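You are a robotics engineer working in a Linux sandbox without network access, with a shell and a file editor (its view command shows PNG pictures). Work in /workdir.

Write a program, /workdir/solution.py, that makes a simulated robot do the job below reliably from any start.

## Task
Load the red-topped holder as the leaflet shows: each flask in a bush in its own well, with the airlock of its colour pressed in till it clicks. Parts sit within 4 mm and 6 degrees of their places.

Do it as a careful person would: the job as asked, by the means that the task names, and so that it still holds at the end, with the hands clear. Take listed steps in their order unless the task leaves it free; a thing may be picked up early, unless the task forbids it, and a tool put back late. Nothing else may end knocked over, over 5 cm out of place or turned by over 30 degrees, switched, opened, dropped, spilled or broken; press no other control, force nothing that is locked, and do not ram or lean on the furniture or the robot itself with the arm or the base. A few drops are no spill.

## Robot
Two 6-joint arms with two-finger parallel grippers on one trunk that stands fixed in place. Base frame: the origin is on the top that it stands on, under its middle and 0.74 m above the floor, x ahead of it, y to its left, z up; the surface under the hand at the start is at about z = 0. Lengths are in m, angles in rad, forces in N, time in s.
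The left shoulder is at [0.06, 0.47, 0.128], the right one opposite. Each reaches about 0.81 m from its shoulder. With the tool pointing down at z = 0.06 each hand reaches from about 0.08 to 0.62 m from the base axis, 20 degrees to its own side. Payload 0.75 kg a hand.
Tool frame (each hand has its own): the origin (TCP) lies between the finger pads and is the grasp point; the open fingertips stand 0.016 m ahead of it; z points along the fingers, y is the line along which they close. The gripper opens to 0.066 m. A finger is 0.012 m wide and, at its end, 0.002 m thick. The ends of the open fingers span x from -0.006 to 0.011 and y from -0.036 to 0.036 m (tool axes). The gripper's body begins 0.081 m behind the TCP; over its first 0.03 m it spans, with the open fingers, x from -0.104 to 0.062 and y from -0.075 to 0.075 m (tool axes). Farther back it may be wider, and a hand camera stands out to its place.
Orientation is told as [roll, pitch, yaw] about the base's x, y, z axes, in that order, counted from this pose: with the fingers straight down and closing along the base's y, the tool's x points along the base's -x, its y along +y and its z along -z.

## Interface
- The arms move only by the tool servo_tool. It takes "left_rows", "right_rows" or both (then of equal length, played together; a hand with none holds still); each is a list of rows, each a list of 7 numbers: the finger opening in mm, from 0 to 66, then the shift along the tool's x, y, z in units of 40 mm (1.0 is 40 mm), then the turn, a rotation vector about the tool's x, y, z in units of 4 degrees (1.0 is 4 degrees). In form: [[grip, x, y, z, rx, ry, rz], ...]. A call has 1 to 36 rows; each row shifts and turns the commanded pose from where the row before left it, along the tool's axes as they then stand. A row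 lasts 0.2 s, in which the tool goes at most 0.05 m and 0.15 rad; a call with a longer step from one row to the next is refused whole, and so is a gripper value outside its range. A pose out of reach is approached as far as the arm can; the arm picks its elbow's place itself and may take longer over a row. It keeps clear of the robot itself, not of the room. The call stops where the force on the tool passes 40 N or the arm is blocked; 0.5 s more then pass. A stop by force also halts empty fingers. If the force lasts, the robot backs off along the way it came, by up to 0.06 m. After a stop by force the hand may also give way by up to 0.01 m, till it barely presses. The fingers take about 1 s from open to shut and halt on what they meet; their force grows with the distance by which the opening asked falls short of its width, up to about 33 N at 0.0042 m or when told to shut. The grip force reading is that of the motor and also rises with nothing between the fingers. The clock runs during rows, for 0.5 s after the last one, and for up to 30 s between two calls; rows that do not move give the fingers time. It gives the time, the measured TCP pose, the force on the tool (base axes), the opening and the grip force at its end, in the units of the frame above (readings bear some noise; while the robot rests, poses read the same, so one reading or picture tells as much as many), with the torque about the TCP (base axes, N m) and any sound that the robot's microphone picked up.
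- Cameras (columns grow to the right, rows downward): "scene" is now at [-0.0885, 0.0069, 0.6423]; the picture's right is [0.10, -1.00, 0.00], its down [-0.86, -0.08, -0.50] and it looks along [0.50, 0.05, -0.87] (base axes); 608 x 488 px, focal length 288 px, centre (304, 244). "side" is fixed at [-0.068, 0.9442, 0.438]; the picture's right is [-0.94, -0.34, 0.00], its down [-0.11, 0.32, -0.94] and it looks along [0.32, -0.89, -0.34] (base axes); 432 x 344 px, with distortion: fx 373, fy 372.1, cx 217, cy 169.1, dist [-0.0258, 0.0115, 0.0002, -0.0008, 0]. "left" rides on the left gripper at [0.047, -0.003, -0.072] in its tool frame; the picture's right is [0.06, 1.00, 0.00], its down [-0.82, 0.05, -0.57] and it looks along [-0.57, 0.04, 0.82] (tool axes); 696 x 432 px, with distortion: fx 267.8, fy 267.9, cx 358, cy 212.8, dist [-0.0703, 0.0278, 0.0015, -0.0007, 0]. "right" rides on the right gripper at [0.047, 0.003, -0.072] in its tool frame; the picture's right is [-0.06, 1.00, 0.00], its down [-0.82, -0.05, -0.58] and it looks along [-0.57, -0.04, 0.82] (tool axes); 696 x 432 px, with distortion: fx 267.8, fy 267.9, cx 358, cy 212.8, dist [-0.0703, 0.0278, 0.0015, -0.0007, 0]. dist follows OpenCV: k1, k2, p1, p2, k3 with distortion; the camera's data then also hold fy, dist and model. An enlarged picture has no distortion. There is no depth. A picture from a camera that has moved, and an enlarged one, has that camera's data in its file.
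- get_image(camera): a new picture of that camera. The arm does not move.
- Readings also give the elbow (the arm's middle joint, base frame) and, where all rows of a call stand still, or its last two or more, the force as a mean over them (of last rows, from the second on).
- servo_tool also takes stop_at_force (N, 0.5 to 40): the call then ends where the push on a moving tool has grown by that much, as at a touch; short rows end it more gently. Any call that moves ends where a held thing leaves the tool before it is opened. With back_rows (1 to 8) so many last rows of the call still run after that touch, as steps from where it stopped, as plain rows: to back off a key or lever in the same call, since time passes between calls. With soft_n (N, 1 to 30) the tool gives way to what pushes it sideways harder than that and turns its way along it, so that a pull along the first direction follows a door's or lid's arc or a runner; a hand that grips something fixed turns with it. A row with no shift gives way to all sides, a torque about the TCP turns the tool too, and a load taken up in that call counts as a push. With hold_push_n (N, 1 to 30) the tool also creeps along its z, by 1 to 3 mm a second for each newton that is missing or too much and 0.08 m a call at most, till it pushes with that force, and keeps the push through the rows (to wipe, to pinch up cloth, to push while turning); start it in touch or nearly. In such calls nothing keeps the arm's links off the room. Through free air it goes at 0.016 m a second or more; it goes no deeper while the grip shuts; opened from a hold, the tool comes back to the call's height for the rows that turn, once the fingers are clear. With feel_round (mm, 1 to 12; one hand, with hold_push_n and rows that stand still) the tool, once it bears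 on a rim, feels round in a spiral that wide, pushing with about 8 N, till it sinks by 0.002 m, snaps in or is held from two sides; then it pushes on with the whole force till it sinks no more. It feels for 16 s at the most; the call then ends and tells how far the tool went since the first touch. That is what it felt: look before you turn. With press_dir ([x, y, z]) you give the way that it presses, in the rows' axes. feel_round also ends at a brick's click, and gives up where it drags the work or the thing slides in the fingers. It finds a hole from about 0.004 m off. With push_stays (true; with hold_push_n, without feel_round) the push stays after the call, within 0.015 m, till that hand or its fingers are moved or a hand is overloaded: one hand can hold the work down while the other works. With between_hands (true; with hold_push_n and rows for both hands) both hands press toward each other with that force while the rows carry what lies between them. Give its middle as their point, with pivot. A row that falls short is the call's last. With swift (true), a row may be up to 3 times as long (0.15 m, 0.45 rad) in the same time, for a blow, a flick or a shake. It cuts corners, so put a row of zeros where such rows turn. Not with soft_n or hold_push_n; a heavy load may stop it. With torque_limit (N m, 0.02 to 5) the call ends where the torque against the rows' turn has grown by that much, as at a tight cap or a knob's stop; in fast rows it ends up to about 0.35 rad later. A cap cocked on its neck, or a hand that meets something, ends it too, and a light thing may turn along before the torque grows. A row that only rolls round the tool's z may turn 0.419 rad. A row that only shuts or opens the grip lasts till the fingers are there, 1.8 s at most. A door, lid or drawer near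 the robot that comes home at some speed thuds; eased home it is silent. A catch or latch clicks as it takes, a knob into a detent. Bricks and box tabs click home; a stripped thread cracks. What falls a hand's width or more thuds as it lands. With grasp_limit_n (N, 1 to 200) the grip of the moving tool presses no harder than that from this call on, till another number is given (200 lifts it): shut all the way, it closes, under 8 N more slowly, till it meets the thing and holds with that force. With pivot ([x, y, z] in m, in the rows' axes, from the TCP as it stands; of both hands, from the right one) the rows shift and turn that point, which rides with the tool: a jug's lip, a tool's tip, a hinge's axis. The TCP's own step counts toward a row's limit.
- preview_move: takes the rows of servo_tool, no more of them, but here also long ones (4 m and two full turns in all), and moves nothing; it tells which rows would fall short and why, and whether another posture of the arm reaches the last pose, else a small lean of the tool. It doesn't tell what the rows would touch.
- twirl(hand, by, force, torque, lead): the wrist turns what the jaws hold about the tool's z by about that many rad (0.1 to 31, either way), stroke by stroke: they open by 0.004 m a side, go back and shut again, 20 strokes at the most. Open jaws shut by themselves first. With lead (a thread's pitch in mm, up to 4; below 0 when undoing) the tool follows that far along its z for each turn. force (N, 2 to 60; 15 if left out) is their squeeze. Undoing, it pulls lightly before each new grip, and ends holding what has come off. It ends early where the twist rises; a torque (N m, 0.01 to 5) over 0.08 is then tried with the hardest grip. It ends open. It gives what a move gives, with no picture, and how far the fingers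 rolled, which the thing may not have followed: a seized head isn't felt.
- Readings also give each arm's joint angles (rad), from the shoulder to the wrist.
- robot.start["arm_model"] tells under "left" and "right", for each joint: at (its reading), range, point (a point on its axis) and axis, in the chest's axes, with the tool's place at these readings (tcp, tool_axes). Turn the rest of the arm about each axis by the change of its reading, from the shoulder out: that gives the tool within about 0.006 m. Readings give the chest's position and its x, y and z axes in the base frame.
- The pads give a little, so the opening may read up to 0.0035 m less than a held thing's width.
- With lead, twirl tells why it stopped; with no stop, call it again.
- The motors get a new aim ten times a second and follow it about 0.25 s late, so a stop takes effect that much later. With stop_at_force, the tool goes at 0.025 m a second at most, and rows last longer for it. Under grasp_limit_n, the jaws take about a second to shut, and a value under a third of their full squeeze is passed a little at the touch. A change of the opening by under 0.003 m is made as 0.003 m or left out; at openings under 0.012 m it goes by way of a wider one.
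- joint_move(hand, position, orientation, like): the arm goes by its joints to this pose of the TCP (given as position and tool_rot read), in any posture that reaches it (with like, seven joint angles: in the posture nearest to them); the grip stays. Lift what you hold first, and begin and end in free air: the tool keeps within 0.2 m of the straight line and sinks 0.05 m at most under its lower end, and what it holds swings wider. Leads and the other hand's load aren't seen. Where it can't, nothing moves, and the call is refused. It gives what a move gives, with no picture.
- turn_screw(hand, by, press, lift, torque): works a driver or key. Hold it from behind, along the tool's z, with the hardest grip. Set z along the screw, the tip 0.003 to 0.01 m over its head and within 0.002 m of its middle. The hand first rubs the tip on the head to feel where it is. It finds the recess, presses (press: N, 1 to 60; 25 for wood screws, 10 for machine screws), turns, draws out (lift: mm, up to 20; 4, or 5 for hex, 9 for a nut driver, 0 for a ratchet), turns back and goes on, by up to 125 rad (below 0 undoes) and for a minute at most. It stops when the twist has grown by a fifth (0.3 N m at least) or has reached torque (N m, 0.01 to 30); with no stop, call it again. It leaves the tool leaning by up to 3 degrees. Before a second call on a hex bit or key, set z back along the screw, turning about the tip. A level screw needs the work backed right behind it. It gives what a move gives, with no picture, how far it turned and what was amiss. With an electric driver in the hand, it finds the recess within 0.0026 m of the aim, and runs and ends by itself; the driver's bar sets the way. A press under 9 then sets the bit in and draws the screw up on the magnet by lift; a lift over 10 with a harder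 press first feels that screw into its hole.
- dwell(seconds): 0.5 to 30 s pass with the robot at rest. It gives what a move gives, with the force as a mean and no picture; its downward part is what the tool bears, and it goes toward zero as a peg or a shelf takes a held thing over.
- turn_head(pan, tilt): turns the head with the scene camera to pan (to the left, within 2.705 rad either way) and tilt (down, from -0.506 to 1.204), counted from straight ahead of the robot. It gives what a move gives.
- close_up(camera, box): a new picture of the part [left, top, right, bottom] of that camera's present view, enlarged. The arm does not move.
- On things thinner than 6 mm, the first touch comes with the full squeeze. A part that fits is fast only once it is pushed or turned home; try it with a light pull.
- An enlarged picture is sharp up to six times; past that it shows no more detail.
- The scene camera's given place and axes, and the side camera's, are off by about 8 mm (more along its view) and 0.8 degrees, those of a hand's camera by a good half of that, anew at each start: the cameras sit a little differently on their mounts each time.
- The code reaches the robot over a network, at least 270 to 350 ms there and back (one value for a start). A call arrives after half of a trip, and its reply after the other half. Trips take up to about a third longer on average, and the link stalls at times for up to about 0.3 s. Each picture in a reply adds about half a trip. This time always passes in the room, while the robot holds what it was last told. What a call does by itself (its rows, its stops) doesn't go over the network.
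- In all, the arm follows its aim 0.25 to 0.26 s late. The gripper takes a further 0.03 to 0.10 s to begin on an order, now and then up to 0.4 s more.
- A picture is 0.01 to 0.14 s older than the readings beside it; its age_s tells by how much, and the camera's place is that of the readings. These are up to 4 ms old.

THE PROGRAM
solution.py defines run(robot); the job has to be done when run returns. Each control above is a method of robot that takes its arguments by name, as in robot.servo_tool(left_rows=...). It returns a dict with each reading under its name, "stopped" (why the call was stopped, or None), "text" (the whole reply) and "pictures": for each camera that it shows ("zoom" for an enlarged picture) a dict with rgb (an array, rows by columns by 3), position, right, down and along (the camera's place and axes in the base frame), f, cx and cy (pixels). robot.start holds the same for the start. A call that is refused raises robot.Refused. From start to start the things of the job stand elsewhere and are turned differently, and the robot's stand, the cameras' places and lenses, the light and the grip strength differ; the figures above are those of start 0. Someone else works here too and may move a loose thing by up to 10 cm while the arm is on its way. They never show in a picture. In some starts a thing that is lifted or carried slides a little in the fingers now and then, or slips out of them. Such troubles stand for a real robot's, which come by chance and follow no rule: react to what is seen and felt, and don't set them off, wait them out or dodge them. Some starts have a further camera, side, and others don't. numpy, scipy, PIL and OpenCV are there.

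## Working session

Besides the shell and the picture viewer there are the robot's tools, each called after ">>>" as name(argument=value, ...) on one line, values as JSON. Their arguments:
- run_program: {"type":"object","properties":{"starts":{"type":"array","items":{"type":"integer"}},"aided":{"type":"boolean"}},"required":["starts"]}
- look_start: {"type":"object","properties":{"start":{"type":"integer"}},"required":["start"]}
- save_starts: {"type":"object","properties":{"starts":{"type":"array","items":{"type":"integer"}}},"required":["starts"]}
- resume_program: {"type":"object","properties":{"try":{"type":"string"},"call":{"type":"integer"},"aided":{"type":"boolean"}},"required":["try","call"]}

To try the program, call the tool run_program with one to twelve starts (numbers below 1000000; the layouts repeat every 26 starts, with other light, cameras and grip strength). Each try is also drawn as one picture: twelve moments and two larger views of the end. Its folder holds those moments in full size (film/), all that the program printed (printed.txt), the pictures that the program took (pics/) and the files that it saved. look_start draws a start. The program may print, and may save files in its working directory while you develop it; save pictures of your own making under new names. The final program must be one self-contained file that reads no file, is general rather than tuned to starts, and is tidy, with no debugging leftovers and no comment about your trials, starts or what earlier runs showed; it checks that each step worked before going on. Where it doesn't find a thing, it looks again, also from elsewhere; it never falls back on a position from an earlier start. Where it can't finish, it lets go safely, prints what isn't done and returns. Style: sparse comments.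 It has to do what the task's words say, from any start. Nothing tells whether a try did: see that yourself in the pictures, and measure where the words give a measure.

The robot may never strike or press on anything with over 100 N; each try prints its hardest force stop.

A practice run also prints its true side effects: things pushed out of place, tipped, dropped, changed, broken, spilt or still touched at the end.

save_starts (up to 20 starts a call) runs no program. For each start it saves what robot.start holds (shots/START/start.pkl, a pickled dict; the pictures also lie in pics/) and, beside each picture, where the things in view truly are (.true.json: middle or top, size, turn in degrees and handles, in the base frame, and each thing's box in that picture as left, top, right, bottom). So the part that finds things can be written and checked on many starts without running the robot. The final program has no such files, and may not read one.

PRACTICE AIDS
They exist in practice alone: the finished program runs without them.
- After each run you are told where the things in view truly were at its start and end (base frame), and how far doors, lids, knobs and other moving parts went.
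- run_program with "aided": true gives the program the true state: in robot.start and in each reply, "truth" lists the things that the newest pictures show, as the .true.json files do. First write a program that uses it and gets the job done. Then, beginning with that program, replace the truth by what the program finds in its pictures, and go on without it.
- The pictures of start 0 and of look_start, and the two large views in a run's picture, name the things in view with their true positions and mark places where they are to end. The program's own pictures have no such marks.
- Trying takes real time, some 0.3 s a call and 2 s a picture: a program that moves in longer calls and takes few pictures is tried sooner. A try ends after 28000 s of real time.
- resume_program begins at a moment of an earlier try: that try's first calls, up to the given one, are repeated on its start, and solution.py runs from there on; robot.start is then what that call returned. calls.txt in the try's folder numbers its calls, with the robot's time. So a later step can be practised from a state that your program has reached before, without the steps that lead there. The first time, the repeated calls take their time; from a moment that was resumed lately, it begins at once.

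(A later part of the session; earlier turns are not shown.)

```bash
cd /workdir; cat src/70_job.py
```

```text
# ---------------------------------------------------------------- the job

class Job:
    def __init__(self, robot):
        self.link, self.scene = Link(robot), Scene()
        self.arms = [Arm(self.link, side) for side in SHOULDER]
        self.wells, self.clicked, self.setbacks = None, set(), []
        self.head_error, self.eye = np.eye(4), None

    # Getting about

    def travel(self, arm, goal, margin=0.0):
        path, gap = route(self.scene, arm, goal, margin if len(arm.sightings) > 1 else 30 * MM)
        fastest = 28 if arm.load and arm.load.kind is FLASK else 42
        arm.follow(arm.paced(path, np.clip(8 * MM + 0.9 * gap[1:], 10 * MM, fastest * MM)))

    def park(self, arm):
        for _ in range(3):
            if norm(arm.read[:3, 3] - arm.rest[:3, 3]) < 0.06:
                break
            with suppress(Retry):
                self.travel(arm, arm.pose(arm_angles(arm.side, arm.rest)))
                break
            with suppress(Retry):
                arm.glide(arm.tool @ shift(-40 * MM * Z), free=False)
        if arm.command is not arm.rest:
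            arm.reset()

    # Looking

    def overview(self, pan=0.0):
        view = self.link.overview(pan)
        view.T = view.T @ self.head_error
        view.things = self.scene.known
        refine([(view, body) for body in FOOT_PLATES + [self.scene.holder]],
               {view: (view.T, spreads(2, 2, 0.3, 0.3))}, (9, 5, 3, 2))
        return view

    def first_look(self):
        for pan in (0.0, 0.3, -0.3, 0.6, -0.6):
            view = self.link.overview(pan)
            told = view.T
            if self.scene.find_fixtures(view):
                self.head_error, self.eye = inv(told) @ view.T, view.foot
                self.scene.update(view)
                self.scene.read_leaflet(view)
                return
        raise GiveUp('the holder or its leaflet is not in sight')

    def look_around(self, satisfied):
        """Looks from elsewhere, with the head and then with the hands, till nothing more is wanted."""
        def study(view):
            self.scene.search(view)
            self.scene.read_leaflet(view)

        for pan in (0.45, -0.45):
            if not satisfied():
                study(self.overview(pan))
        for arm in self.arms:
            inward = -np.sign(arm.shoulder[1])
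            for swing, reach in ((-0.35, 0.25), (0.35, 0.22), (1.1, 0.22), (1.25, 0.4), (0.8, 0.42), (0.2, 0.42)):
                if satisfied():
                    break
                with suppress(Retry):
                    self.travel(arm, shift(arm.shoulder * [1, 1, 0]) @ turn('z', inward * swing)
                                @ shift([reach, 0, 0.27]) @ turn('y', 0.15) @ DOWN, 20 * MM)
                    view = arm.look()
                    refine([(view, body) for body in self.scene.blocks + self.scene.known + [self.scene.leaflet]],
                           {view: (view.T, spreads(3, 3, 0.3, 0.3))}, (8, 5, 3, 2))
                    study(view)
            self.park(arm)

    def calibrate(self, arm):
        """Fits the arm's errors to what its camera shows of the holder from widely different postures."""
        scene, holder = self.scene, self.scene.holder
        arm.find_fingers()
        bearing = np.arctan2(*(holder.foot - arm.shoulder)[1::-1])
        swing, reach, height, heading, tilt = grid(np.linspace(-0.6, 0.6, 5), np.linspace(0.22, 0.62, 6),
                                                   [0.2, 0.24, 0.29], np.linspace(-1.2, 1.2, 5), [0, 0.25, 0.5]).T
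        poses = (shift(arm.shoulder * [1, 1, 0]) @ turn('z', bearing + swing) @ shift(np.c_[reach, 0 * reach, height])
                 @ turn('z', heading) @ turn('y', -tilt) @ DOWN)
        rim = holder.contour(self.eye).point[::5]
        share = arm.eye.shows(apply(inv(poses), rim).reshape(-1, 3)).reshape(len(poses), -1).mean(1)
        share *= reachable(arm.angles(poses), -1) * (room(scene, arm, poses, 30 * MM) > 20 * MM)
        poses = poses[share > 0.6 * share.max()]
        postures = arm.angles(poses) * [2, 1.5, 1, 1, 1, 0.6]
        novelty = np.full(len(poses), np.inf)
        k = np.argmax(share[share > 0.6 * share.max()] + 5 * poses[:, 2, 3] - 0.1 * np.abs(postures[:, 5]))
        for _ in range(12):
            with suppress(Retry):
                self.travel(arm, poses[k])
                if arm.eye.quality < 0.7 and not arm.sightings:
                    arm.find_fingers()
                self.sight_holder(arm)
            if len(arm.sightings) == 6:
                break
            novelty = np.minimum(novelty, norm(postures - postures[k], axis=1))
            k = novelty.argmax()
        trace('errors', arm.error / MM)  #D
        self.park(arm)
        if len(arm.sightings) < 3:
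            raise GiveUp(f'the {arm.side} hand cannot make out the holder')

    def sight_holder(self, arm):
        view, holder = arm.look(), self.scene.holder
        view.things = self.scene.known
        told, trials = view.T, []
        for roll in (0, -4, 4, -8, 8) if len(arm.sightings) < 2 else (0,):
            view.T = told @ turn('z', roll * DEG)
            register(view, [holder], 40 if arm.sightings else 76, spreads(12, 12, 3, 2))
            trials.append((agreement(view, holder), view.T))
        quality, view.T = best_of(trials)
        if quality > 0.6:
            information = refine([(view, holder)], {view: (view.T, spreads(20, 20, 5, 5))})
            arm.learn(view.T, information)
        trace('sight', quality, unrigid(inv(told) @ view.T) / MM, 'left', unrigid(inv(arm.tool @ arm.eye.T) @ view.T) / MM)  #D

    def spot(self, arm, part):
        """The part as the hand's camera sees it from close by."""
        view = arm.look()
        view.things = [thing for thing in self.scene.blocks + self.scene.known if thing is not part]
        sight, toppled, trials = unit(part.middle - view.foot), lean(part.T) > 10 * DEG, []
        tilt = 2 * (toppled or part.kind is FLASK)
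        for depth in (0, -8 * MM, 8 * MM):
            found = part.at(shift(depth * sight) @ part.T)
            nudge(view, found, 26)
            refine([(view, found)], {found: (shift(found.handle), spreads(8, 5, 5 * toppled, 5 * toppled))}, (7, 5, 3))
            refine([(view, found)], {found: (shift(found.handle), spreads(8, 5, tilt, tilt))}, (3, 2, 2))
            trials.append((agreement(view, found), found))
        quality, found = best_of(trials)
        trace('spot', part, quality, (found.handle - part.handle) / MM, lean(found.T) / DEG, truly(found))  #D
        if quality < 0.45 or norm(found.handle - part.handle) > 18 * MM:
            self.scene.refute(part)
            self.scene.search(view)
            raise Retry(f'the {part} is not where it was seen')
        return found

    def check_load(self, arm, view):
        """Measures how the part sits between the fingers."""
        if not arm.loaded:
            raise Retry(f'the {arm.load} has left the fingers')
        view.things, pads, trials = [], arm.tool @ shift(PAD), []
        for swing in (None, 0, *np.outer([4, 8, 13, 19, 26, 35, 45, 56, 68, 80, 92], [-1, 1]).ravel()):
            found = arm.load.at(pads @ turn('y', (swing or 0) * DEG) @ inv(pads) @ arm.held.T)
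            if trials:
                nudge(view, found, 30)
            for turns, reaches in (((0.3, 0.1, 0.3), (9, 6, 4) if trials else (4, 3)), ((1, 3, 1), (3, 2, 2))):
                refine([(view, found)], {found: (pads, np.r_[6 * MM, 2 * MM, 6 * MM, np.radians(turns)])}, reaches)
            surprise = min(norm(found.axis - arm.held.axis) / DEG / 50, 0.07)
            trials.append((agreement(view, found, 50) - surprise, found))
            quality, found = best_of(trials)
            if quality > (0.85 if len(trials) < 6 else 0.72):
                break
        trace('load', found, quality, unrigid(inv(pads) @ found.T @ inv(arm.held.T) @ pads) / MM, truly(found))  #D
        if quality > 0.35:
            arm.load = found.at(inv(arm.tool) @ found.T)

    def aim(self, arm, goal, target, drift):
        """Where the goal lies for this arm, by its camera: gives the shift from the goal as the scene has it."""
        view, holder = arm.look(), self.scene.holder
        self.check_load(arm, view)
        told, view.T = view.T, shift(-drift) @ view.T
        view.things = self.scene.known + [holder, arm.load.at(shift(-drift) @ arm.held.T)]
        near = [part for part in self.scene.known if norm((part.foot - goal[:3, 3])[:2]) < 0.13]
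        anchor = next((body for body in (target, holder) if len(view.outline(body)[1]) > 45), None)
        if anchor is None:
            return drift
        doubt = spreads(4, 4, 0.15, 0.15)
        register(view, [anchor], 24, doubt)
        refine([(view, body) for body in [holder] + near], {view: (view.T, doubt)}, (4, 3, 2))
        if anchor is not holder:
            view.things.remove(anchor)
            anchor = Part(FLASK, anchor.colour, anchor.T, FLASK_NECK)
            refine([(view, anchor)], {view: (shift(view.foot), spreads(2, 0.2, 0))}, (4, 3, 2))
        measured = apply(told @ inv(view.T), goal[:3, 3]) - goal[:3, 3]
        trace('aim', anchor is holder, agreement(view, anchor), agreement(view, holder), view.outline(target)[3], measured / MM)  #D
        return measured if agreement(view, anchor) > 0.4 and norm(measured) < 15 * MM else drift

    def vantage(self, arm, hover, target):
        """A pose at or near the hovering one from which the hand's camera sees the target past its load."""
        back = unit(np.cross(hover[:3, 1], -Z))
        offsets = grid([0, 25, 50, 80], [0, -35, 35], [0, 25]) * MM @ np.array([back, np.cross(Z, back), Z])
        poses = shift(offsets) @ hover
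        usable = reachable(arm.angles(poses)) & (room(self.scene, arm, poses) > 12 * MM)
        view = copy(arm.eye)
        view.open = ~view.region(gripper_pieces(arm.load.kind.width)[:6], 3)
        merit = np.full(len(poses), -np.inf)
        for k in np.flatnonzero(usable | ~offsets.any(1)):
            view.T, view.things = poses[k] @ arm.eye.T, self.scene.known + [arm.load.at(poses[k] @ arm.load.T)]
            merit[k] = min(len(view.outline(target)[1]), 60) - 0.4 * norm(offsets[k]) / MM
        trace('vantage', offsets[merit.argmax()] / MM, merit.max(), merit[0])  #D
        return poses[merit.argmax()]

    # Handling

    def pick(self, arm, part, grasp):
        arm.opening = jaws(part.kind)
        self.travel(arm, arm.backed(part.T @ grasp, STANDOFF))
        found = self.spot(arm, part)
        part.T, pose = found.T, found.T @ grasp
        arm.glide(pose @ shift(-28 * MM * Z))
        arm.settle(pose @ shift(-28 * MM * Z), PAD, (1.4 if part.kind is BUSH else 2.2) * MM)
        if norm(self.spot(arm, part).handle - found.handle) > 8 * MM:
            raise Retry(f'the {part} has moved')
        arm.glide(pose, 12 * MM, free=False)
        trace('at grasp', (arm.tool - pose)[:3, 3] / MM, arm.sense('ft_force'))  #D
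        if norm((arm.tool - pose)[:3, 3]) > 7 * MM:
            raise Retry(f'the fingers did not get round the {part}')
        arm.settle(pose, PAD, 1.8 * MM)
        before = arm.tool
        arm.grip(0)
        trace('gripped', arm.sense('gripper_width') / MM)  #D
        if not arm.holds(part.kind):
            raise Retry(f'the fingers missed the {part}')
        seat = inv(before) @ found.T
        centring = shift(-apply(inv(before), found.handle)[1] * Y)
        arm.load = Part(part.kind, part.colour, centring @ seat, HELD[part.kind.name])
        height = max(lift_height(self.scene, part, part.T), (part.kind.hold + 15) * MM - part.handle[2])
        part.T = None
        arm.glide(shift(height * Z) @ arm.tool, 14 * MM)
        self.check_load(arm, arm.look())

    def facing(self, arm, part, goal):
        """The cost of leaving the held part at the goal, and the goal turned the best way for that."""
        cost, q = awkwardness(self.scene, arm, part, goal, HEADINGS @ inv(arm.load.T))
        cost += 0.15 * ((q - arm.q)[:, 3:] ** 2).sum(1)
        return cost.min(), goal @ HEADINGS[cost.argmin()]

    def release(self, arm, part):
        arm.grip(jaws(part.kind))
        arm.load = None
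        arm.glide(arm.backed(arm.tool, 45 * MM), 16 * MM, free=False)

    def put_down(self, arm, part, spot):
        cost, goal = self.facing(arm, part, spot)
        if cost >= HOPELESS:
            raise Retry(f'the {part} cannot be set down there as it is held')
        self.travel(arm, shift(25 * MM * Z) @ goal @ inv(arm.load.T))
        self.check_load(arm, arm.look())
        arm.glide(shift(6 * MM * Z) @ goal @ inv(arm.load.T), 8 * MM)
        aloft = arm.sense('ft_force')[2]
        for height in (0, -3, -6, -9):
            arm.glide(shift(height * MM * Z) @ goal @ inv(arm.load.T), 8 * MM, free=False)
            trace('down', height, arm.held.foot / MM, arm.sense('ft_force'))  #D
            if arm.sense('ft_force')[2] > aloft + 5 or arm.held.foot[2] - goal[2, 3] > (height + 2.5) * MM:
                break
        arm.follow([arm.q], free=False)
        part.T = shift((arm.held.foot - spot[:3, 3]) * [1, 1, 0]) @ spot
        self.release(arm, part)

    def insert(self, arm, part, goal):
        kind, holder = part.kind, self.scene.holder
        target = self.find(FLASK, part.colour) if kind is AIRLOCK else holder
        cost, goal = self.facing(arm, part, goal)
        if cost >= HOPELESS:
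            raise Retry(f'the {part} cannot go in as it is held')
        depth, drift = kind.entry - kind.seat, np.zeros(3)

        def over(height):
            return shift(drift + height * MM * Z) @ goal @ inv(arm.load.T)

        def offset():
            return (arm.held.foot - goal[:3, 3] - drift) / MM

        lookout = self.vantage(arm, over(depth + HOVER), target)
        self.travel(arm, lookout)
        mouth = shift(depth * MM * Z) @ goal
        if norm((lookout - over(depth + HOVER))[:3, 3]) > MM:
            drift = self.aim(arm, mouth, target, drift)
            self.travel(arm, over(depth + HOVER))
            self.check_load(arm, arm.look())
        else:
            drift = self.aim(arm, mouth, target, drift)
        self.link.sounds = ''
        for attempt, miss in enumerate(np.array([0 * X, 0 * X, 0 * X, X, -X, Y, -Y, 2 * X, -2 * X]) * 2 * MM):
            aside = shift(unit(np.cross(arm.tool[:3, 1], Z)) * miss[0] + arm.tool[:3, 1] * miss[1])
            arm.glide(aside @ over(depth + 5), 8 * MM, free=not attempt)
            if attempt:
                self.check_load(arm, arm.look())
            arm.settle(aside @ over(depth + 5), arm.load.foot, 1.3 * MM)
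            trace('over', offset(), arm.sense('ft_force'))  #D
            arm.glide(aside @ over(depth - 8), 5 * MM, free=False)
            trace('in', offset(), arm.sense('ft_force'))  #D
            if offset()[2] < depth - 4 and (kind is not AIRLOCK or self.press(arm, over, offset)):
                break
        else:
            raise Retry(f'the {part} does not go in')
        if kind is AIRLOCK:
            self.clicked.add(part)
        else:
            arm.glide(aside @ over(4 if kind is BUSH else -1), 12 * MM, free=False)
            trace('home', offset(), arm.sense('ft_force'))  #D
            if offset()[2] > 14:
                raise Retry(f'the {part} sticks halfway')
        arm.way = np.zeros(6)
        arm.follow([arm.q], free=False)
        part.T = shift(goal[:3, 3])
        self.release(arm, part)

    def press(self, arm, over, offset):
        """Presses the held airlock ever harder; tells whether it has gone home."""
        for push in (8, 12, 16, 20, 24, 28):
            height = offset()[2]
            arm.follow([arm.angles(over(height - np.clip(height, 0, 4)))], push, free=False)
            trace('press', push, offset(), lean(arm.held.T) / DEG, arm.sense('ft_force'))  #D
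            if any(sound in self.link.sounds for sound in ('snap', 'click')):
                return True
            if arm.sense('ft_force')[2] > 32:
                break
        arm.follow([arm.q], free=False)
        self.check_load(arm, arm.look())
        print(f'No click was heard from the {arm.load}, which stands {offset()[2]:.0f} mm over its seat.')
        return offset()[2] < 1

    def recover(self, arm, part):
        """After a mishap: sets down what the hand still holds, upright if it can, and frees the hand."""
        for lift in (True, False, False):
            if not arm.loaded:
                break
            with suppress(Retry):
                if lift:
                    arm.glide(shift(lift_height(self.scene, part, arm.held.T) * Z) @ arm.tool, 10 * MM, free=False)
                self.check_load(arm, arm.look())
                held = arm.held
                upright = Planner(self.scene, self.arms, self.eye, self.setbacks).free_spots(part)
                as_held = [spot @ shift(-np.r_[held.middle[:2], held.lowest]) @ held.T for spot in upright]
                for spots in (upright, lying_on(upright, held), as_held):
                    costs = [self.facing(arm, part, spot)[0] + 30 * norm(spot[:3, 3] - held.foot) for spot in spots]
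                    if min(costs, default=HOPELESS) < HOPELESS:
                        return self.put_down(arm, part, spots[np.argmin(costs)])
        with suppress(Retry):
            for _ in range(60):
                if arm.loaded and arm.held.lowest > 0 and arm.sense('ft_force')[2] < 8:
                    arm.glide(shift(-5 * MM * Z) @ arm.tool, free=False)
        with suppress(Retry):
            self.release(arm, part)

    # Deciding

    @property
    def steps(self):
        return list(product((BUSH, FLASK, AIRLOCK), self.wells))

    def find(self, kind, colour):
        return next(part for part in self.scene.parts if part.kind is kind and part.colour == colour)

    def goal(self, kind, colour):
        if kind is AIRLOCK and self.seated(FLASK, colour):
            return shift(self.find(FLASK, colour).top * [1, 1, 0] + kind.seat * MM * Z)
        return shift(self.scene.holder.well(self.wells[colour]) + kind.seat * MM * Z)

    def seated(self, kind, colour):
        """The part that sits as it should in that colour's well, if there is one."""
        return next((part for part in self.scene.known if part.kind is kind and part.colour in (colour, None)
                     and norm(part.foot - self.goal(kind, colour)[:3, 3]) < 5 * MM and lean(part.T) < 6 * DEG
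                     and (kind is not AIRLOCK or part in self.clicked)), None)

    def undone(self):
        return [step for step in self.steps if not self.seated(*step)]

    def loose(self):
        done = [self.seated(*step) for step in self.steps]
        return [part for part in self.scene.known if part not in done]

    def wanted(self):
        """The loose parts that the leaflet's present step can use, and each colour's goal."""
        kind = self.undone()[0][0]
        colours = [colour for other, colour in self.undone() if other is kind][:1 if kind is FLASK else None]
        return ([part for part in self.loose() if part.kind is kind and part.colour in (None, *colours)],
                {colour: self.goal(kind, colour) for colour in colours})

    def next_move(self):
        """The next carry: a part to its place, to a stopover, or out of the way."""
        planner, loose = Planner(self.scene, self.arms, self.eye, self.setbacks), self.loose()

        def first_hopeful(plans):
            return next((plan for plan in plans if plan.cost < HOPELESS), None)

        parts, goals = self.wanted()
        if not parts:
            return None
        spaces = np.vstack([apply(goal, parts[0].skin()) for goal in goals.values()])

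        def misplaced(part):
            level = self.scene.level(part)
            return level == PLATE_HEIGHT or level and part not in parts and part.distance(spaces).min() < 14 * MM

        urgent = first_hopeful(planner.stopover(part) for part in loose if misplaced(part))
        if urgent:
            return urgent
        plans = [[planner.direct(part, part.T, goal) if part.colour in (None, colour) else None
                  for colour, goal in goals.items()] for part in parts]
        pairs = linear_sum_assignment([[min(plan.cost, 20) if plan else HOPELESS for plan in row] for row in plans])
        ranked = sorted((plans[i][j] for i, j in zip(*pairs)),
                        key=lambda plan: (max(plan.pick_cost, 5), -norm(plan.goal[:3, 3] - plan.arm.shoulder)))
        for plan in ranked:
            if plan.cost > 7:
                plan = min(plan, planner.stopover(plan.part, [plan.goal]), key=lambda option: option.cost)
            if plan.cost < HOPELESS:
                return plan
        crowded = np.array([point for plan in ranked for point in (plan.part.handle, plan.goal[:3, 3])])
        gaps = {part: part.distance(crowded).min() for part in loose if part not in parts}
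        return (first_hopeful(planner.turnabout(part) for part in parts if lean(part.T) > 45 * DEG)
                or first_hopeful(planner.stopover(part, spots=planner.free_spots(part, crowded))
                                 for part in sorted(gaps, key=gaps.get) if gaps[part] < 0.1)
                or first_hopeful(planner.stopover(part, ways=[BY_RIM]) for part in parts if part.kind is AIRLOCK))

    def carry(self, plan):
        arm, part = plan.arm, plan.part
        trace('=== carry', part, arm.side, part.foot / MM, '->', plan.goal[:3, 3] / MM, 'cost', plan.cost, plan.pick_cost, 'tilt', np.arctan2(-plan.grasp[2, 0], -plan.grasp[2, 2]), arm.angles(part.T @ plan.grasp) / DEG)  #D
        try:
            self.pick(arm, part, plan.grasp)
            (self.insert if is_seat(part, plan.goal) else self.put_down)(arm, part, plan.goal)
            self.setbacks = [failed for failed in self.setbacks if failed.part is not part]
        except Retry as mishap:
            print(f'Trying again: {mishap}.')
            self.setbacks.append(plan)
            self.recover(arm, part)
        self.park(arm)

    def work(self):
        scene = self.scene
        for arm in self.arms:
            arm.reset()
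        self.first_look()
        for arm in self.arms:
            self.calibrate(arm)
        self.look_around(lambda: scene.instructions() and not scene.missing)
        self.wells = scene.instructions()
        if not self.wells:
            raise GiveUp('the leaflet cannot be read')
        print('The leaflet says:', ', '.join(f'{colour} in {WELL_NAMES[k]}' for colour, k in self.wells.items()))
        dead_ends = 0
        for _ in range(45):
            unseen = len(scene.missing)
            scene.update(self.overview())
            self.look_around(lambda: len(scene.missing) <= unseen)
            if not self.undone():
                return
            plan = self.next_move()
            if plan:
                self.carry(plan)
                continue
            dead_ends += 1
            if dead_ends > 3:
                raise GiveUp('the next part is not in sight or cannot be reached')
            for part in self.wanted()[0]:
                scene.refute(part)
            self.look_around(lambda: not scene.missing)
        raise GiveUp('too many tries have failed')


def run(robot):
    job = Job(robot)
    try:
        job.work()
        print('The holder is loaded.')
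    except (GiveUp, Retry) as reason:
        for arm in job.arms if job.scene.leaflet else ():
            with suppress(Retry):
                job.park(arm)
        left = [f'{kind.name} for {colour}' for kind, colour in job.undone()] if job.wells else ['everything']
        print(f'Stopped, as {reason}. Not done: {", ".join(left)}.')
```

```bash
cd /workdir; cat src/50_arm.py src/30_vision.py
```

```text
# ---------------------------------------------------------------- the robot

class Link:
    """The connection to the robot, with its latest readings and what it has heard."""

    def __init__(self, robot):
        self.robot, self.reading, self.sounds = robot, dict(robot.start), ''

    def call(self, name, **arguments):
        try:
            reply = getattr(self.robot, name)(**arguments)
        except self.robot.Refused as refusal:
            raise Retry(f'{name} was refused: {refusal}') from None
        self.reading.update(reply)
        self.sounds += str(reply.get('heard') or '')
        return reply

    def overview(self, pan):
        """The scene camera's picture, three times enlarged, pieced together from close-ups."""
        if norm(np.subtract(self.reading['head pan, tilt'], (pan, 0.95))) > 0.03:
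            self.call('turn_head', pan=pan, tilt=0.95)
        whole = self.robot.start['pictures']['scene']
        height, width = whole['rgb'].shape[:2]
        mosaic = {key: 3 * whole[key] for key in ('f', 'cx', 'cy')}
        mosaic['rgb'] = np.zeros((3 * height, 3 * width, 3), np.uint8)
        w, h = width // 3 + 4, height // 3 + 3
        for left, top in product((0, (width - w) // 2, width - w), (height // 5, height // 5 + h - 4)):
            tile = self.call('close_up', camera='scene', box=[left, top, left + w, top + h])['pictures']['zoom']
            k = mosaic['f'] / tile['f']
            warp = np.c_[k * np.eye(2), [mosaic[c] - 0.5 - k * (tile[c] - 0.5) for c in ('cx', 'cy')]]
            cv2.warpAffine(tile['rgb'], warp, (3 * width, 3 * height), mosaic['rgb'], cv2.INTER_CUBIC,
                           cv2.BORDER_TRANSPARENT)
        view = View(mosaic, camera_pose(tile))
        view.open[:3 * (height // 5 + 3)] = view.open[3 * (top + h - 3):] = False
        return view


class Arm:
    """One arm. Joint angles are those of the readings; poses are true ones, by the fitted errors."""
    error_spread = np.r_[0.03, 0.03, 0.03, 0.06, 0.04, 0.05, spreads(3, 2, 0.2, 0.2), spreads(1.5, 1.5, 0.5, 0.5)]

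    def __init__(self, link, side):
        self.link, self.side, self.shoulder = link, side, SHOULDER[side]
        self.rest = shift([0.26, 1.05 * self.shoulder[1], 0.32]) @ DOWN
        self.error, self.sightings = np.zeros(18), []
        self.opening, self.load, self.eye = WIDE_OPEN, None, None
        self.command = self.read
        self.way, self.sag, self.stick = np.zeros((3, 6))

    def sense(self, name):
        return np.array(self.link.reading[f'{self.side}_{name}'])

    @property
    def read(self):
        rotation = Rotation.from_euler('xyz', self.sense('tool_rot'))
        return rigid(np.r_[self.sense('position'), rotation.as_rotvec()]) @ DOWN

    @property
    def q(self):
        return arm_angles(self.side, self.read)

    @property
    def tool(self):
        return self.pose(self.q)

    @property
    def held(self):
        return self.load.at(self.tool @ self.load.T)

    @property
    def stand(self):
        return shift(self.shoulder) @ rigid(self.error[6:12]) @ shift(-self.shoulder)

    def pose(self, q):
        return self.stand @ arm_frames(self.side, q + self.error[:6])[2] @ rigid(self.error[12:])

    def angles(self, T):
        return arm_angles(self.side, inv(self.stand) @ T @ inv(rigid(self.error[12:]))) - self.error[:6]

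    def skin(self, T, opening):
        """Surface points of the fingers, the palm, the forearm and the upper arm at these tool poses."""
        q, pieces = self.angles(T) + self.error[:6], gripper_pieces(opening)
        upper_arm = shift(self.shoulder) @ turn('z', q[..., 0]) @ turn('y', q[..., 1])
        forearm = arm_frames(self.side, q)[0]
        return [apply(T, np.vstack(pieces[:6])), apply(T, np.vstack(pieces[6:])),
                apply(self.stand @ forearm, FOREARM_SKIN), apply(self.stand @ upper_arm, UPPER_ARM_SKIN)]

    # Seeing

    def picture(self):
        return self.link.call('get_image', camera=self.side)['pictures'][self.side]

    def find_fingers(self):
        """Finds how the camera sits on the hand, from the open fingertips."""
        picture = self.picture()
        eye = View(picture, inv(self.read) @ camera_pose(picture))
        register(eye, FINGERTIPS, 64, spreads(6, 6, 0.1, 0.5))
        eye.quality = min(agreement(eye, tip) for tip in FINGERTIPS)
        eye.open = ~eye.region(gripper_pieces(WIDE_OPEN)[:6], 3)
        trace('fingers', self.side, eye.quality, eye.foot / MM)  #D
        if self.eye is None or eye.quality > self.eye.quality:
            self.eye = eye

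    def look(self):
        view = View(self.picture(), self.tool @ self.eye.T)
        fingers = gripper_pieces(self.sense('gripper_width') / MM)[:6]
        view.open = ~view.region([apply(self.tool, piece) for piece in fingers], 3)
        return view

    def learn(self, camera, information):
        """Refits the arm's errors with one more measured pose of its camera."""
        doubt = inv(information / 4 + np.diag(spreads(30, 30, 8, 8) ** -2)) + np.diag(spreads(0.5, 0.5, 0.1, 0.1) ** 2)
        self.sightings.append((self.q, inv(camera), np.linalg.cholesky(inv(doubt)).T))
        q, seen, weight = map(np.array, zip(*self.sightings))

        def misfit(x):
            self.error = x * self.error_spread
            return np.r_[(weight @ unrigid(seen @ self.pose(q) @ self.eye.T)[..., None]).ravel(), x]

        misfit(least_squares(misfit, self.error / self.error_spread, loss='soft_l1', f_scale=3).x)

    # Moving

    def friction(self, q):
        return FRICTION + LOAD_FRICTION * np.abs(torques(self.side, q, 0)[0])

    def lead(self, q, push):
        """How far the command has to lie from q to outweigh friction and load, and to push down."""
        weight, pushing = torques(self.side, q, push - (self.load.kind.weight if self.load else 0))
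        return self.sag - DROOP * weight + self.way * (self.friction(q) + self.stick) + pushing / STIFFNESS

    def play(self, poses):
        """Commands these poses row by row."""
        rows = []
        for T in poses:
            step = unrigid(inv(self.command) @ T)
            count = int(max(norm(step[:3]) / 0.049, norm(step[3:]) / 0.148)) + 1
            stages = rigid(np.outer(np.arange(count + 1) / count, step))
            rows += list(unrigid(inv(stages[:-1]) @ stages[1:]) / np.repeat([40 * MM, 4 * DEG], 3))
            self.command = T
        for batch in np.array_split(np.c_[np.full(len(rows), self.opening), rows], -(-len(rows) // 36)):
            reply = self.link.call('servo_tool', **{f'{self.side}_rows': batch.tolist()})
            if reply['stopped'] or 'out of reach' in reply['text']:
                self.way = self.way * (not reply['stopped'])
                self.command = arm_frames(self.side, self.q + self.lead(self.q, 0))[2]
                if reply['stopped'] or norm((self.command - poses[-1])[:3, 3]) > 10 * MM:
                    raise Retry(reply['stopped'] or f'the {self.side} arm fell short')
                return

    def follow(self, path, push=0.0, free=True):
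        """Goes through these joint angles; in free air it learns from where it comes to rest."""
        start = self.q  #D
        anchor = self.q
        commands = []
        for q in path:
            dragged = np.clip(anchor, q - 0.0007, q + 0.0007)
            self.way, anchor = np.where(dragged != anchor, np.sign(dragged - anchor), self.way), dragged
            commands.append(q + self.lead(q, push))
        self.play(arm_frames(self.side, np.array(commands + commands[-1:]))[2])
        moved(self, path, push, free, start)  #D
        if free:
            short = np.clip(path[-1] - self.q, -0.012, 0.012)
            self.sag = np.clip(self.sag + 0.3 * short, -0.03, 0.03)
            self.stick = np.clip(self.stick + 0.12 * self.way * short, -0.3 * self.friction(path[-1]), 0.012)

    def paced(self, path, stride):
        """The path cut into rows no longer than the stride, easing in and out."""
        steps = unrigid(inv(self.pose(path[:-1])) @ self.pose(path[1:]))
        length = np.maximum(norm(steps[:, :3], axis=1), norm(steps[:, 3:], axis=1) / 3) + 1e-9
        gone = np.cumsum(length) - length / 2
        stride = np.minimum(stride, np.minimum(8 * MM + 0.8 * gone, 4 * MM + 0.6 * (length.sum() - gone)))
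        clock = np.r_[0, np.cumsum(length / stride)]
        ticks = np.linspace(0, clock[-1], int(clock[-1]) + 2)[1:]
        return np.stack([np.interp(ticks, clock, joint) for joint in path.T], 1)

    def glide(self, T, stride=20 * MM, free=True):
        """Goes straight to the pose T."""
        path = self.angles(self.tool @ rigid(np.outer(np.linspace(0, 1, 30), unrigid(inv(self.tool) @ T))))
        if not reachable(path[-1], 1):
            raise Retry(f'the {self.side} arm does not reach that far')
        self.follow(self.paced(path, stride), free=free)

    def backed(self, T, distance):
        """The pose T drawn back along the fingers by that distance, or as far as the arm reaches."""
        poses = T @ shift(np.outer(np.linspace(-distance, 0, 13), Z))
        return poses[reachable(self.angles(poses), 0.6).argmax()]

    def settle(self, T, point, tolerance):
        """Nudges the joints till that point of the tool frame is where T puts it."""
        for _ in range(3):
            if norm((apply(self.tool, point) - apply(T, point)) * [1, 1, 0.4]) < tolerance:
                return
            self.follow([self.angles(T)])

    def grip(self, opening):
        self.opening = opening
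        self.link.call('servo_tool', **{f'{self.side}_rows': [[opening, 0, 0, 0, 0, 0, 0]] * 2})

    def holds(self, kind):
        return self.opening == 0 and abs(self.sense('gripper_width') / MM - kind.width) < 7

    @property
    def loaded(self):
        return self.load is not None and self.holds(self.load.kind)

    def reset(self):
        """Goes to the resting pose by the joints, after which the commanded pose is known exactly."""
        self.link.call('joint_move', hand=self.side, position=self.rest[:3, 3].tolist(), orientation=[0, 0, 0])
        self.command, self.way, self.sag = self.rest, np.zeros(6), self.sag / 2


# ---------------------------------------------------------------- vision

def paint(rgb, colour):
    """How fully each pixel shows that paint, from 0 to about 0.8."""
    if colour is None:
        return np.zeros(rgb.shape[:-1], np.float32)
    r, g, b = np.moveaxis(rgb, -1, 0)
    off = np.abs((np.degrees(np.arctan2(1.732 * (g - b), 2 * r - g - b)) - HUES[colour] + 180) % 360 - 180)
    top = np.maximum(np.maximum(r, g), b)
    spread = 12 if colour in ('red', 'yellow') else 22
    return (top - np.minimum(np.minimum(r, g), b)) / (top + 10) * np.clip(2 - off / spread, 0, 1)


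def camera_pose(picture):
    u, _, v = np.linalg.svd(np.stack([picture['right'], picture['down'], picture['along']], 1))
    T = shift(picture['position'])
    T[:3, :3] = u @ v
    return T


class View(Body):
    """A colour-balanced picture with its camera."""

    def __init__(self, picture, T):
        super().__init__(T)
        rgb = picture['rgb'].astype(np.float32)
        some = rgb[::4, ::4].reshape(-1, 3)
        grey = some[(some.min(1) > 0.65 * some.max(1)) & (some.min(1) > 40)]
        if len(grey) > 100:
            rgb /= np.median(grey / grey.mean(1, keepdims=True), 0)
        self.rgb = rgb
        self.f = np.array([picture['f'], picture.get('fy', picture['f'])])
        self.centre = np.array([picture['cx'], picture['cy']]) - 0.5
        self.dist = np.array(picture.get('dist', np.zeros(5)), float)
        self.open = np.ones(rgb.shape[:2], bool)
        self.things, self.paints, self.fields = [], {}, {}

    def project(self, points):
        local = (points - self.foot) @ self.T[:3, :3]
        x, y = np.moveaxis(np.clip(local[..., :2] / np.maximum(local[..., 2:], MM), -2.5, 2.5), -1, 0)
        k1, k2, p1, p2, k3 = self.dist
        r = x * x + y * y
        g = 1 + r * (k1 + r * (k2 + r * k3))
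        return np.stack([x * g + 2 * p1 * x * y + p2 * (r + 2 * x * x),
                         y * g + 2 * p2 * x * y + p1 * (r + 2 * y * y)], -1) * self.f + self.centre

    def ray(self, pixel):
        flat = cv2.undistortPoints(((pixel - self.centre) / self.f).reshape(1, 1, 2), np.eye(3), self.dist)
        return unit(self.T[:3, :3] @ np.r_[flat.ravel(), 1])

    def at_height(self, pixel, z):
        ray = self.ray(pixel)
        return self.foot + ray * (z - self.foot[2]) / min(ray[2], -0.05)

    def scale(self, point):
        """Pixels to a millimetre at that point."""
        return self.f[0] * MM / max((point - self.foot) @ self.T[:3, 2], 0.03)

    def colours(self, pixels):
        pixels = pixels.astype(np.float32)
        return cv2.remap(self.rgb, pixels[..., 0], pixels[..., 1], cv2.INTER_LINEAR, borderMode=cv2.BORDER_REPLICATE)

    def shows(self, points, own=None):
        pixels = np.rint(self.project(points)).astype(int)
        inner = np.clip(pixels, 4, np.array(self.open.shape[::-1]) - 5)
        seen = (inner == pixels).all(1) & self.open[inner[:, 1], inner[:, 0]]
        for thing in self.things if seen.any() else ():
            if thing is not own and thing.may_hide(points, self.foot):
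                seen &= ~thing.hides(points, self.foot)
        return seen

    def painted(self, colour):
        if colour not in self.paints:
            self.paints[colour] = paint(self.rgb, colour)
        return self.paints[colour]

    def field(self, colour, blur):
        """The direction in which brightness, or a paint, grows at each pixel, fading where it is flat."""
        if (colour, blur) not in self.fields:
            image = self.painted(colour) if colour else np.log(self.rgb.mean(2) + 25)
            dy, dx = np.gradient(cv2.GaussianBlur(image, (0, 0), blur) * blur)
            self.fields[colour, blur] = (np.stack([dx, dy]) / np.sqrt(dx * dx + dy * dy + 0.022 ** 2)).reshape(2, -1)
        return self.fields[colour, blur]

    def region(self, pieces, margin=0):
        """The pixels that these convex sets of points cover."""
        mask = np.zeros(self.open.shape, np.uint8)
        for piece in pieces:
            piece = piece[(piece - self.foot) @ self.T[:3, 2] > 10 * MM]
            if len(piece) > 2:
                hull = cv2.convexHull(self.project(piece).astype(np.int32))
                cv2.fillConvexPoly(mask, hull, 1)
                cv2.polylines(mask, [hull], True, 1, 2 * margin + 1)
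        return mask > 0

    def outline(self, body):
        """The body's visible edge samples, their pixels and outward normals, and the share that is visible."""
        contour = body.contour(self.foot)
        seen = self.shows(contour.point, body)
        contour = chosen(contour, seen)
        pixel, ahead, inside = self.project(
            contour.point + 0.2 * MM * np.stack([0 * contour.point, contour.tangent, contour.inward]))
        normal = unit((ahead - pixel)[:, ::-1] * [1, -1])
        normal *= np.where(((inside - pixel) * normal).sum(1) > 0, -1, 1)[:, None]
        return contour, pixel, normal, seen.sum() / max(len(seen), 1)


Edges = namedtuple('Edges', 'point pixel normal offset weight cue masked share')


def find_edges(view, body, reach):
    """For each edge sample, the best fitting edge in the picture within so many pixels along its normal."""
    contour, pixel, normal, share = view.outline(body)
    if not len(pixel):
        none = np.zeros(0)
        return Edges(contour.point, pixel, normal, none, none, none, none > 0, 0.0)
    steps = np.arange(-int(2 * reach) - 6, int(2 * reach) + 7) / 2
    across = pixel[:, None] + steps[:, None] * normal[:, None]
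    along = (normal[:, ::-1] * [1, -1])[:, None]
    rgb = sum(view.colours(across + k * along) for k in (-1.2, 0, 1.2)) / 3
    slope = gaussian_filter1d(rgb, 1.5, axis=1, order=1) * 2
    size, rise = norm(slope, axis=2) / 1.732, slope.mean(2)
    painted = paint(rgb, body.colour)
    inner, outer = np.roll(painted, 4, 1), np.roll(painted, -4, 1)
    cue, light = contour.cue[:, None], rgb.mean(2)
    gate = np.select([cue == BRIGHT, cue == DARK, cue == BLACK, cue == PAINT],
                     [rise < 0, rise > 0, rise > 0.6 * np.abs(rise.max(1, keepdims=True)),
                      np.clip((inner - outer) / 0.1 - 0.5, 0, 1) * (inner > 0.22)], 1)
    strength = gate * size / (light + 25)
    peak = (size >= np.roll(size, 1, 1)) & (size > np.roll(size, -1, 1)) & (np.abs(steps) <= reach + 0.5)
    merit = peak * strength / (strength + 0.05) * np.exp(-0.7 * (steps / reach) ** 2)
    rows, best = np.arange(len(pixel)), np.clip(merit.argmax(1), 1, len(steps) - 2)
    a, b, c = (size[rows, best + k] for k in (-1, 0, 1))
    offset = steps[best] + np.clip(0.25 * (a - c) / np.minimum(a - 2 * b + c, -1e-6), -0.25, 0.25)
    weight = np.clip((peak * strength)[rows, best] / 0.015 - 0.6, 0, 1)
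    middle = len(steps) // 2
    masked = (contour.cue == PAINT) & (np.minimum(inner, outer)[:, middle] > 0.4)
    return Edges(contour.point, pixel, normal, offset, weight, contour.cue, masked, share)


def agreement(view, body, least=20):
    """The share of the body's visible outline, taken as at least so many samples, that the picture bears out."""
    tolerance = np.clip(0.8 * view.scale(body.mark(view.foot)), 1.1, 2.0)
    edges = find_edges(view, body, 1.5 * tolerance)
    say = np.where(edges.cue == ANY, 0.4, 1.0) * np.where(edges.masked, 0.3, 1.0)
    return (say * edges.weight * (np.abs(edges.offset) < tolerance)).sum() / max(say.sum(), least)


def refine(pairs, free, reaches=(5, 3, 2, 2)):
    """Moves the free bodies and views till the outlines lie on the pictures' edges.

    pairs lists (view, body); free maps a body or view to (frame, six spreads of its pose in that frame).
    Gives the information matrix that the pictures supply.
    """
    nodes = list(free)
    first = [node.T for node in nodes]
    stiffness = np.diag(np.concatenate([1 / np.maximum(free[node][1], 1e-6) ** 2 for node in nodes]))
    state = np.zeros(6 * len(nodes))
    for reach in reaches:
        rows, offsets, weights = [], [], []
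        for view, body in pairs:
            edges = find_edges(view, body, reach)
            moved = view.project(edges.point[:, None] + 0.1 * MM * np.eye(3)) - edges.pixel[:, None]
            pull = (moved * edges.normal[:, None]).sum(2) / (0.1 * MM)
            row = np.zeros((len(pull), len(nodes), 6))
            for node, sign in ((body, 1), (view, -1)):
                if node in free:
                    frame = free[node][0]
                    local = pull @ frame[:3, :3]
                    row[:, nodes.index(node)] = sign * np.c_[local, np.cross(apply(inv(frame), edges.point), local)]
            rows.append(row.reshape(len(pull), len(state)))
            offsets.append(edges.offset)
            weights.append(edges.weight)
        J, offset, weight = np.vstack(rows), np.concatenate(offsets), np.concatenate(weights)
        step = np.zeros(len(state))
        for width in reach * np.array([0.7, 0.5, 0.35, 0.3, 0.3]):
            trust = weight / (1 + ((offset - J @ step) / width) ** 2)
            information = J.T @ (trust[:, None] * J)
            step = np.linalg.solve(information + stiffness, J.T @ (trust * offset) - stiffness @ state)
        state += step
        for node, T, change in zip(nodes, first, state.reshape(-1, 6)):
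            node.T = free[node][0] @ rigid(change) @ inv(free[node][0]) @ T
    return information


def best_of(trials):
    return max(trials, key=lambda trial: trial[0])


def spreads(flat, up, tilt, spin=0.0):
    return np.array([flat * MM, flat * MM, up * MM, tilt * DEG, tilt * DEG, spin * DEG])


def slide(view, body, seeds, blur):
    """Slides the body's outline so that its mark visits the seed pixels; gives the best score and its seed."""
    contour, pixel, normal, _ = view.outline(body)
    stride = [1, view.open.shape[1]]
    offset = np.rint(pixel - view.project(body.mark(view.foot))).astype(int) @ stride
    normal = (normal * np.where(np.isin(contour.cue, (DARK, BLACK)), 1, -1)[:, None]).astype(np.float32)
    say = np.where(contour.cue == ANY, 0.5, 1).astype(np.float32)
    score = np.zeros(len(seeds))
    for colour, some in ((None, contour.cue != PAINT), (body.colour, contour.cue == PAINT)):
        dx, dy = view.field(colour, blur).take((seeds @ stride)[:, None] + offset[some], axis=1, mode='clip')
        match = dx * normal[some, 0] + dy * normal[some, 1]
        score += (match * ((match > 0) | (contour.cue[some] == ANY))) ** 2 @ say[some]
    return score.max() / max(say.sum(), 40), seeds[score.argmax()]


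def around(pixel, span):
    return np.rint(pixel).astype(int) + grid(*[np.arange(-(span // 2), span // 2 + 1, dtype=int) * 2] * 2)


def register(view, bodies, span, spread):
    """Corrects the view's pose on bodies whose places are known and that show within span pixels of them."""
    first, marks = view.T, np.array([body.mark(view.foot) for body in bodies])

    def misfit(x, pixels):
        view.T = first @ rigid(x * spread)
        return np.r_[(view.project(marks) - pixels).ravel(), x]

    for reach, blur in ((span, 3.0), (span // 4, 1.6)):
        pixels = [slide(view, body, around(pixel, reach), blur)[1] for body, pixel in zip(bodies, view.project(marks))]
        misfit(least_squares(misfit, np.zeros(6), args=(pixels,)).x, pixels)
    return refine([(view, body) for body in bodies], {view: (view.T, spread)}, (9, 6, 4, 3, 2))


def nudge(view, body, span):
    """Moves the body across the line of sight, by up to span pixels, to where its outline fits best."""
    mark = body.mark(view.foot)
    pixel = slide(view, body, around(view.project(mark), span), 3.0)[1]
    body.T = shift(view.foot + view.ray(pixel) * norm(mark - view.foot) - mark) @ body.T


def set_down(view, body, pixel, level):
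    """The body moved, without turning, till it rests on that level with its mark at the pixel."""
    body = body.at(shift((level - body.lowest) * Z) @ body.T)
    for _ in range(3):
        mark = body.mark(view.foot)
        body.T = shift(view.at_height(pixel, mark[2]) - mark) @ body.T
    return body


def hunt(view, shapes, mask, blur, count):
    """The likeliest places of these shapes on the table, with their marks within the mask."""
    seeds = np.argwhere((mask & view.open)[::2, ::2])[:, ::-1] * 2
    tiles = seeds // 64 @ [1, 1000]
    found = []
    for tile in np.unique(tiles):
        group = seeds[tiles == tile]
        if len(group) > 3:
            fits = [(*slide(view, set_down(view, shape, group.mean(0), 0), group, blur), shape) for shape in shapes]
            found += sorted(fits, key=lambda fit: -fit[0])[:6]
    found.sort(key=lambda fit: -fit[0])
    return [set_down(view, shape, seed, 0) for score, seed, shape in found[:count] if score > 0.15]
```

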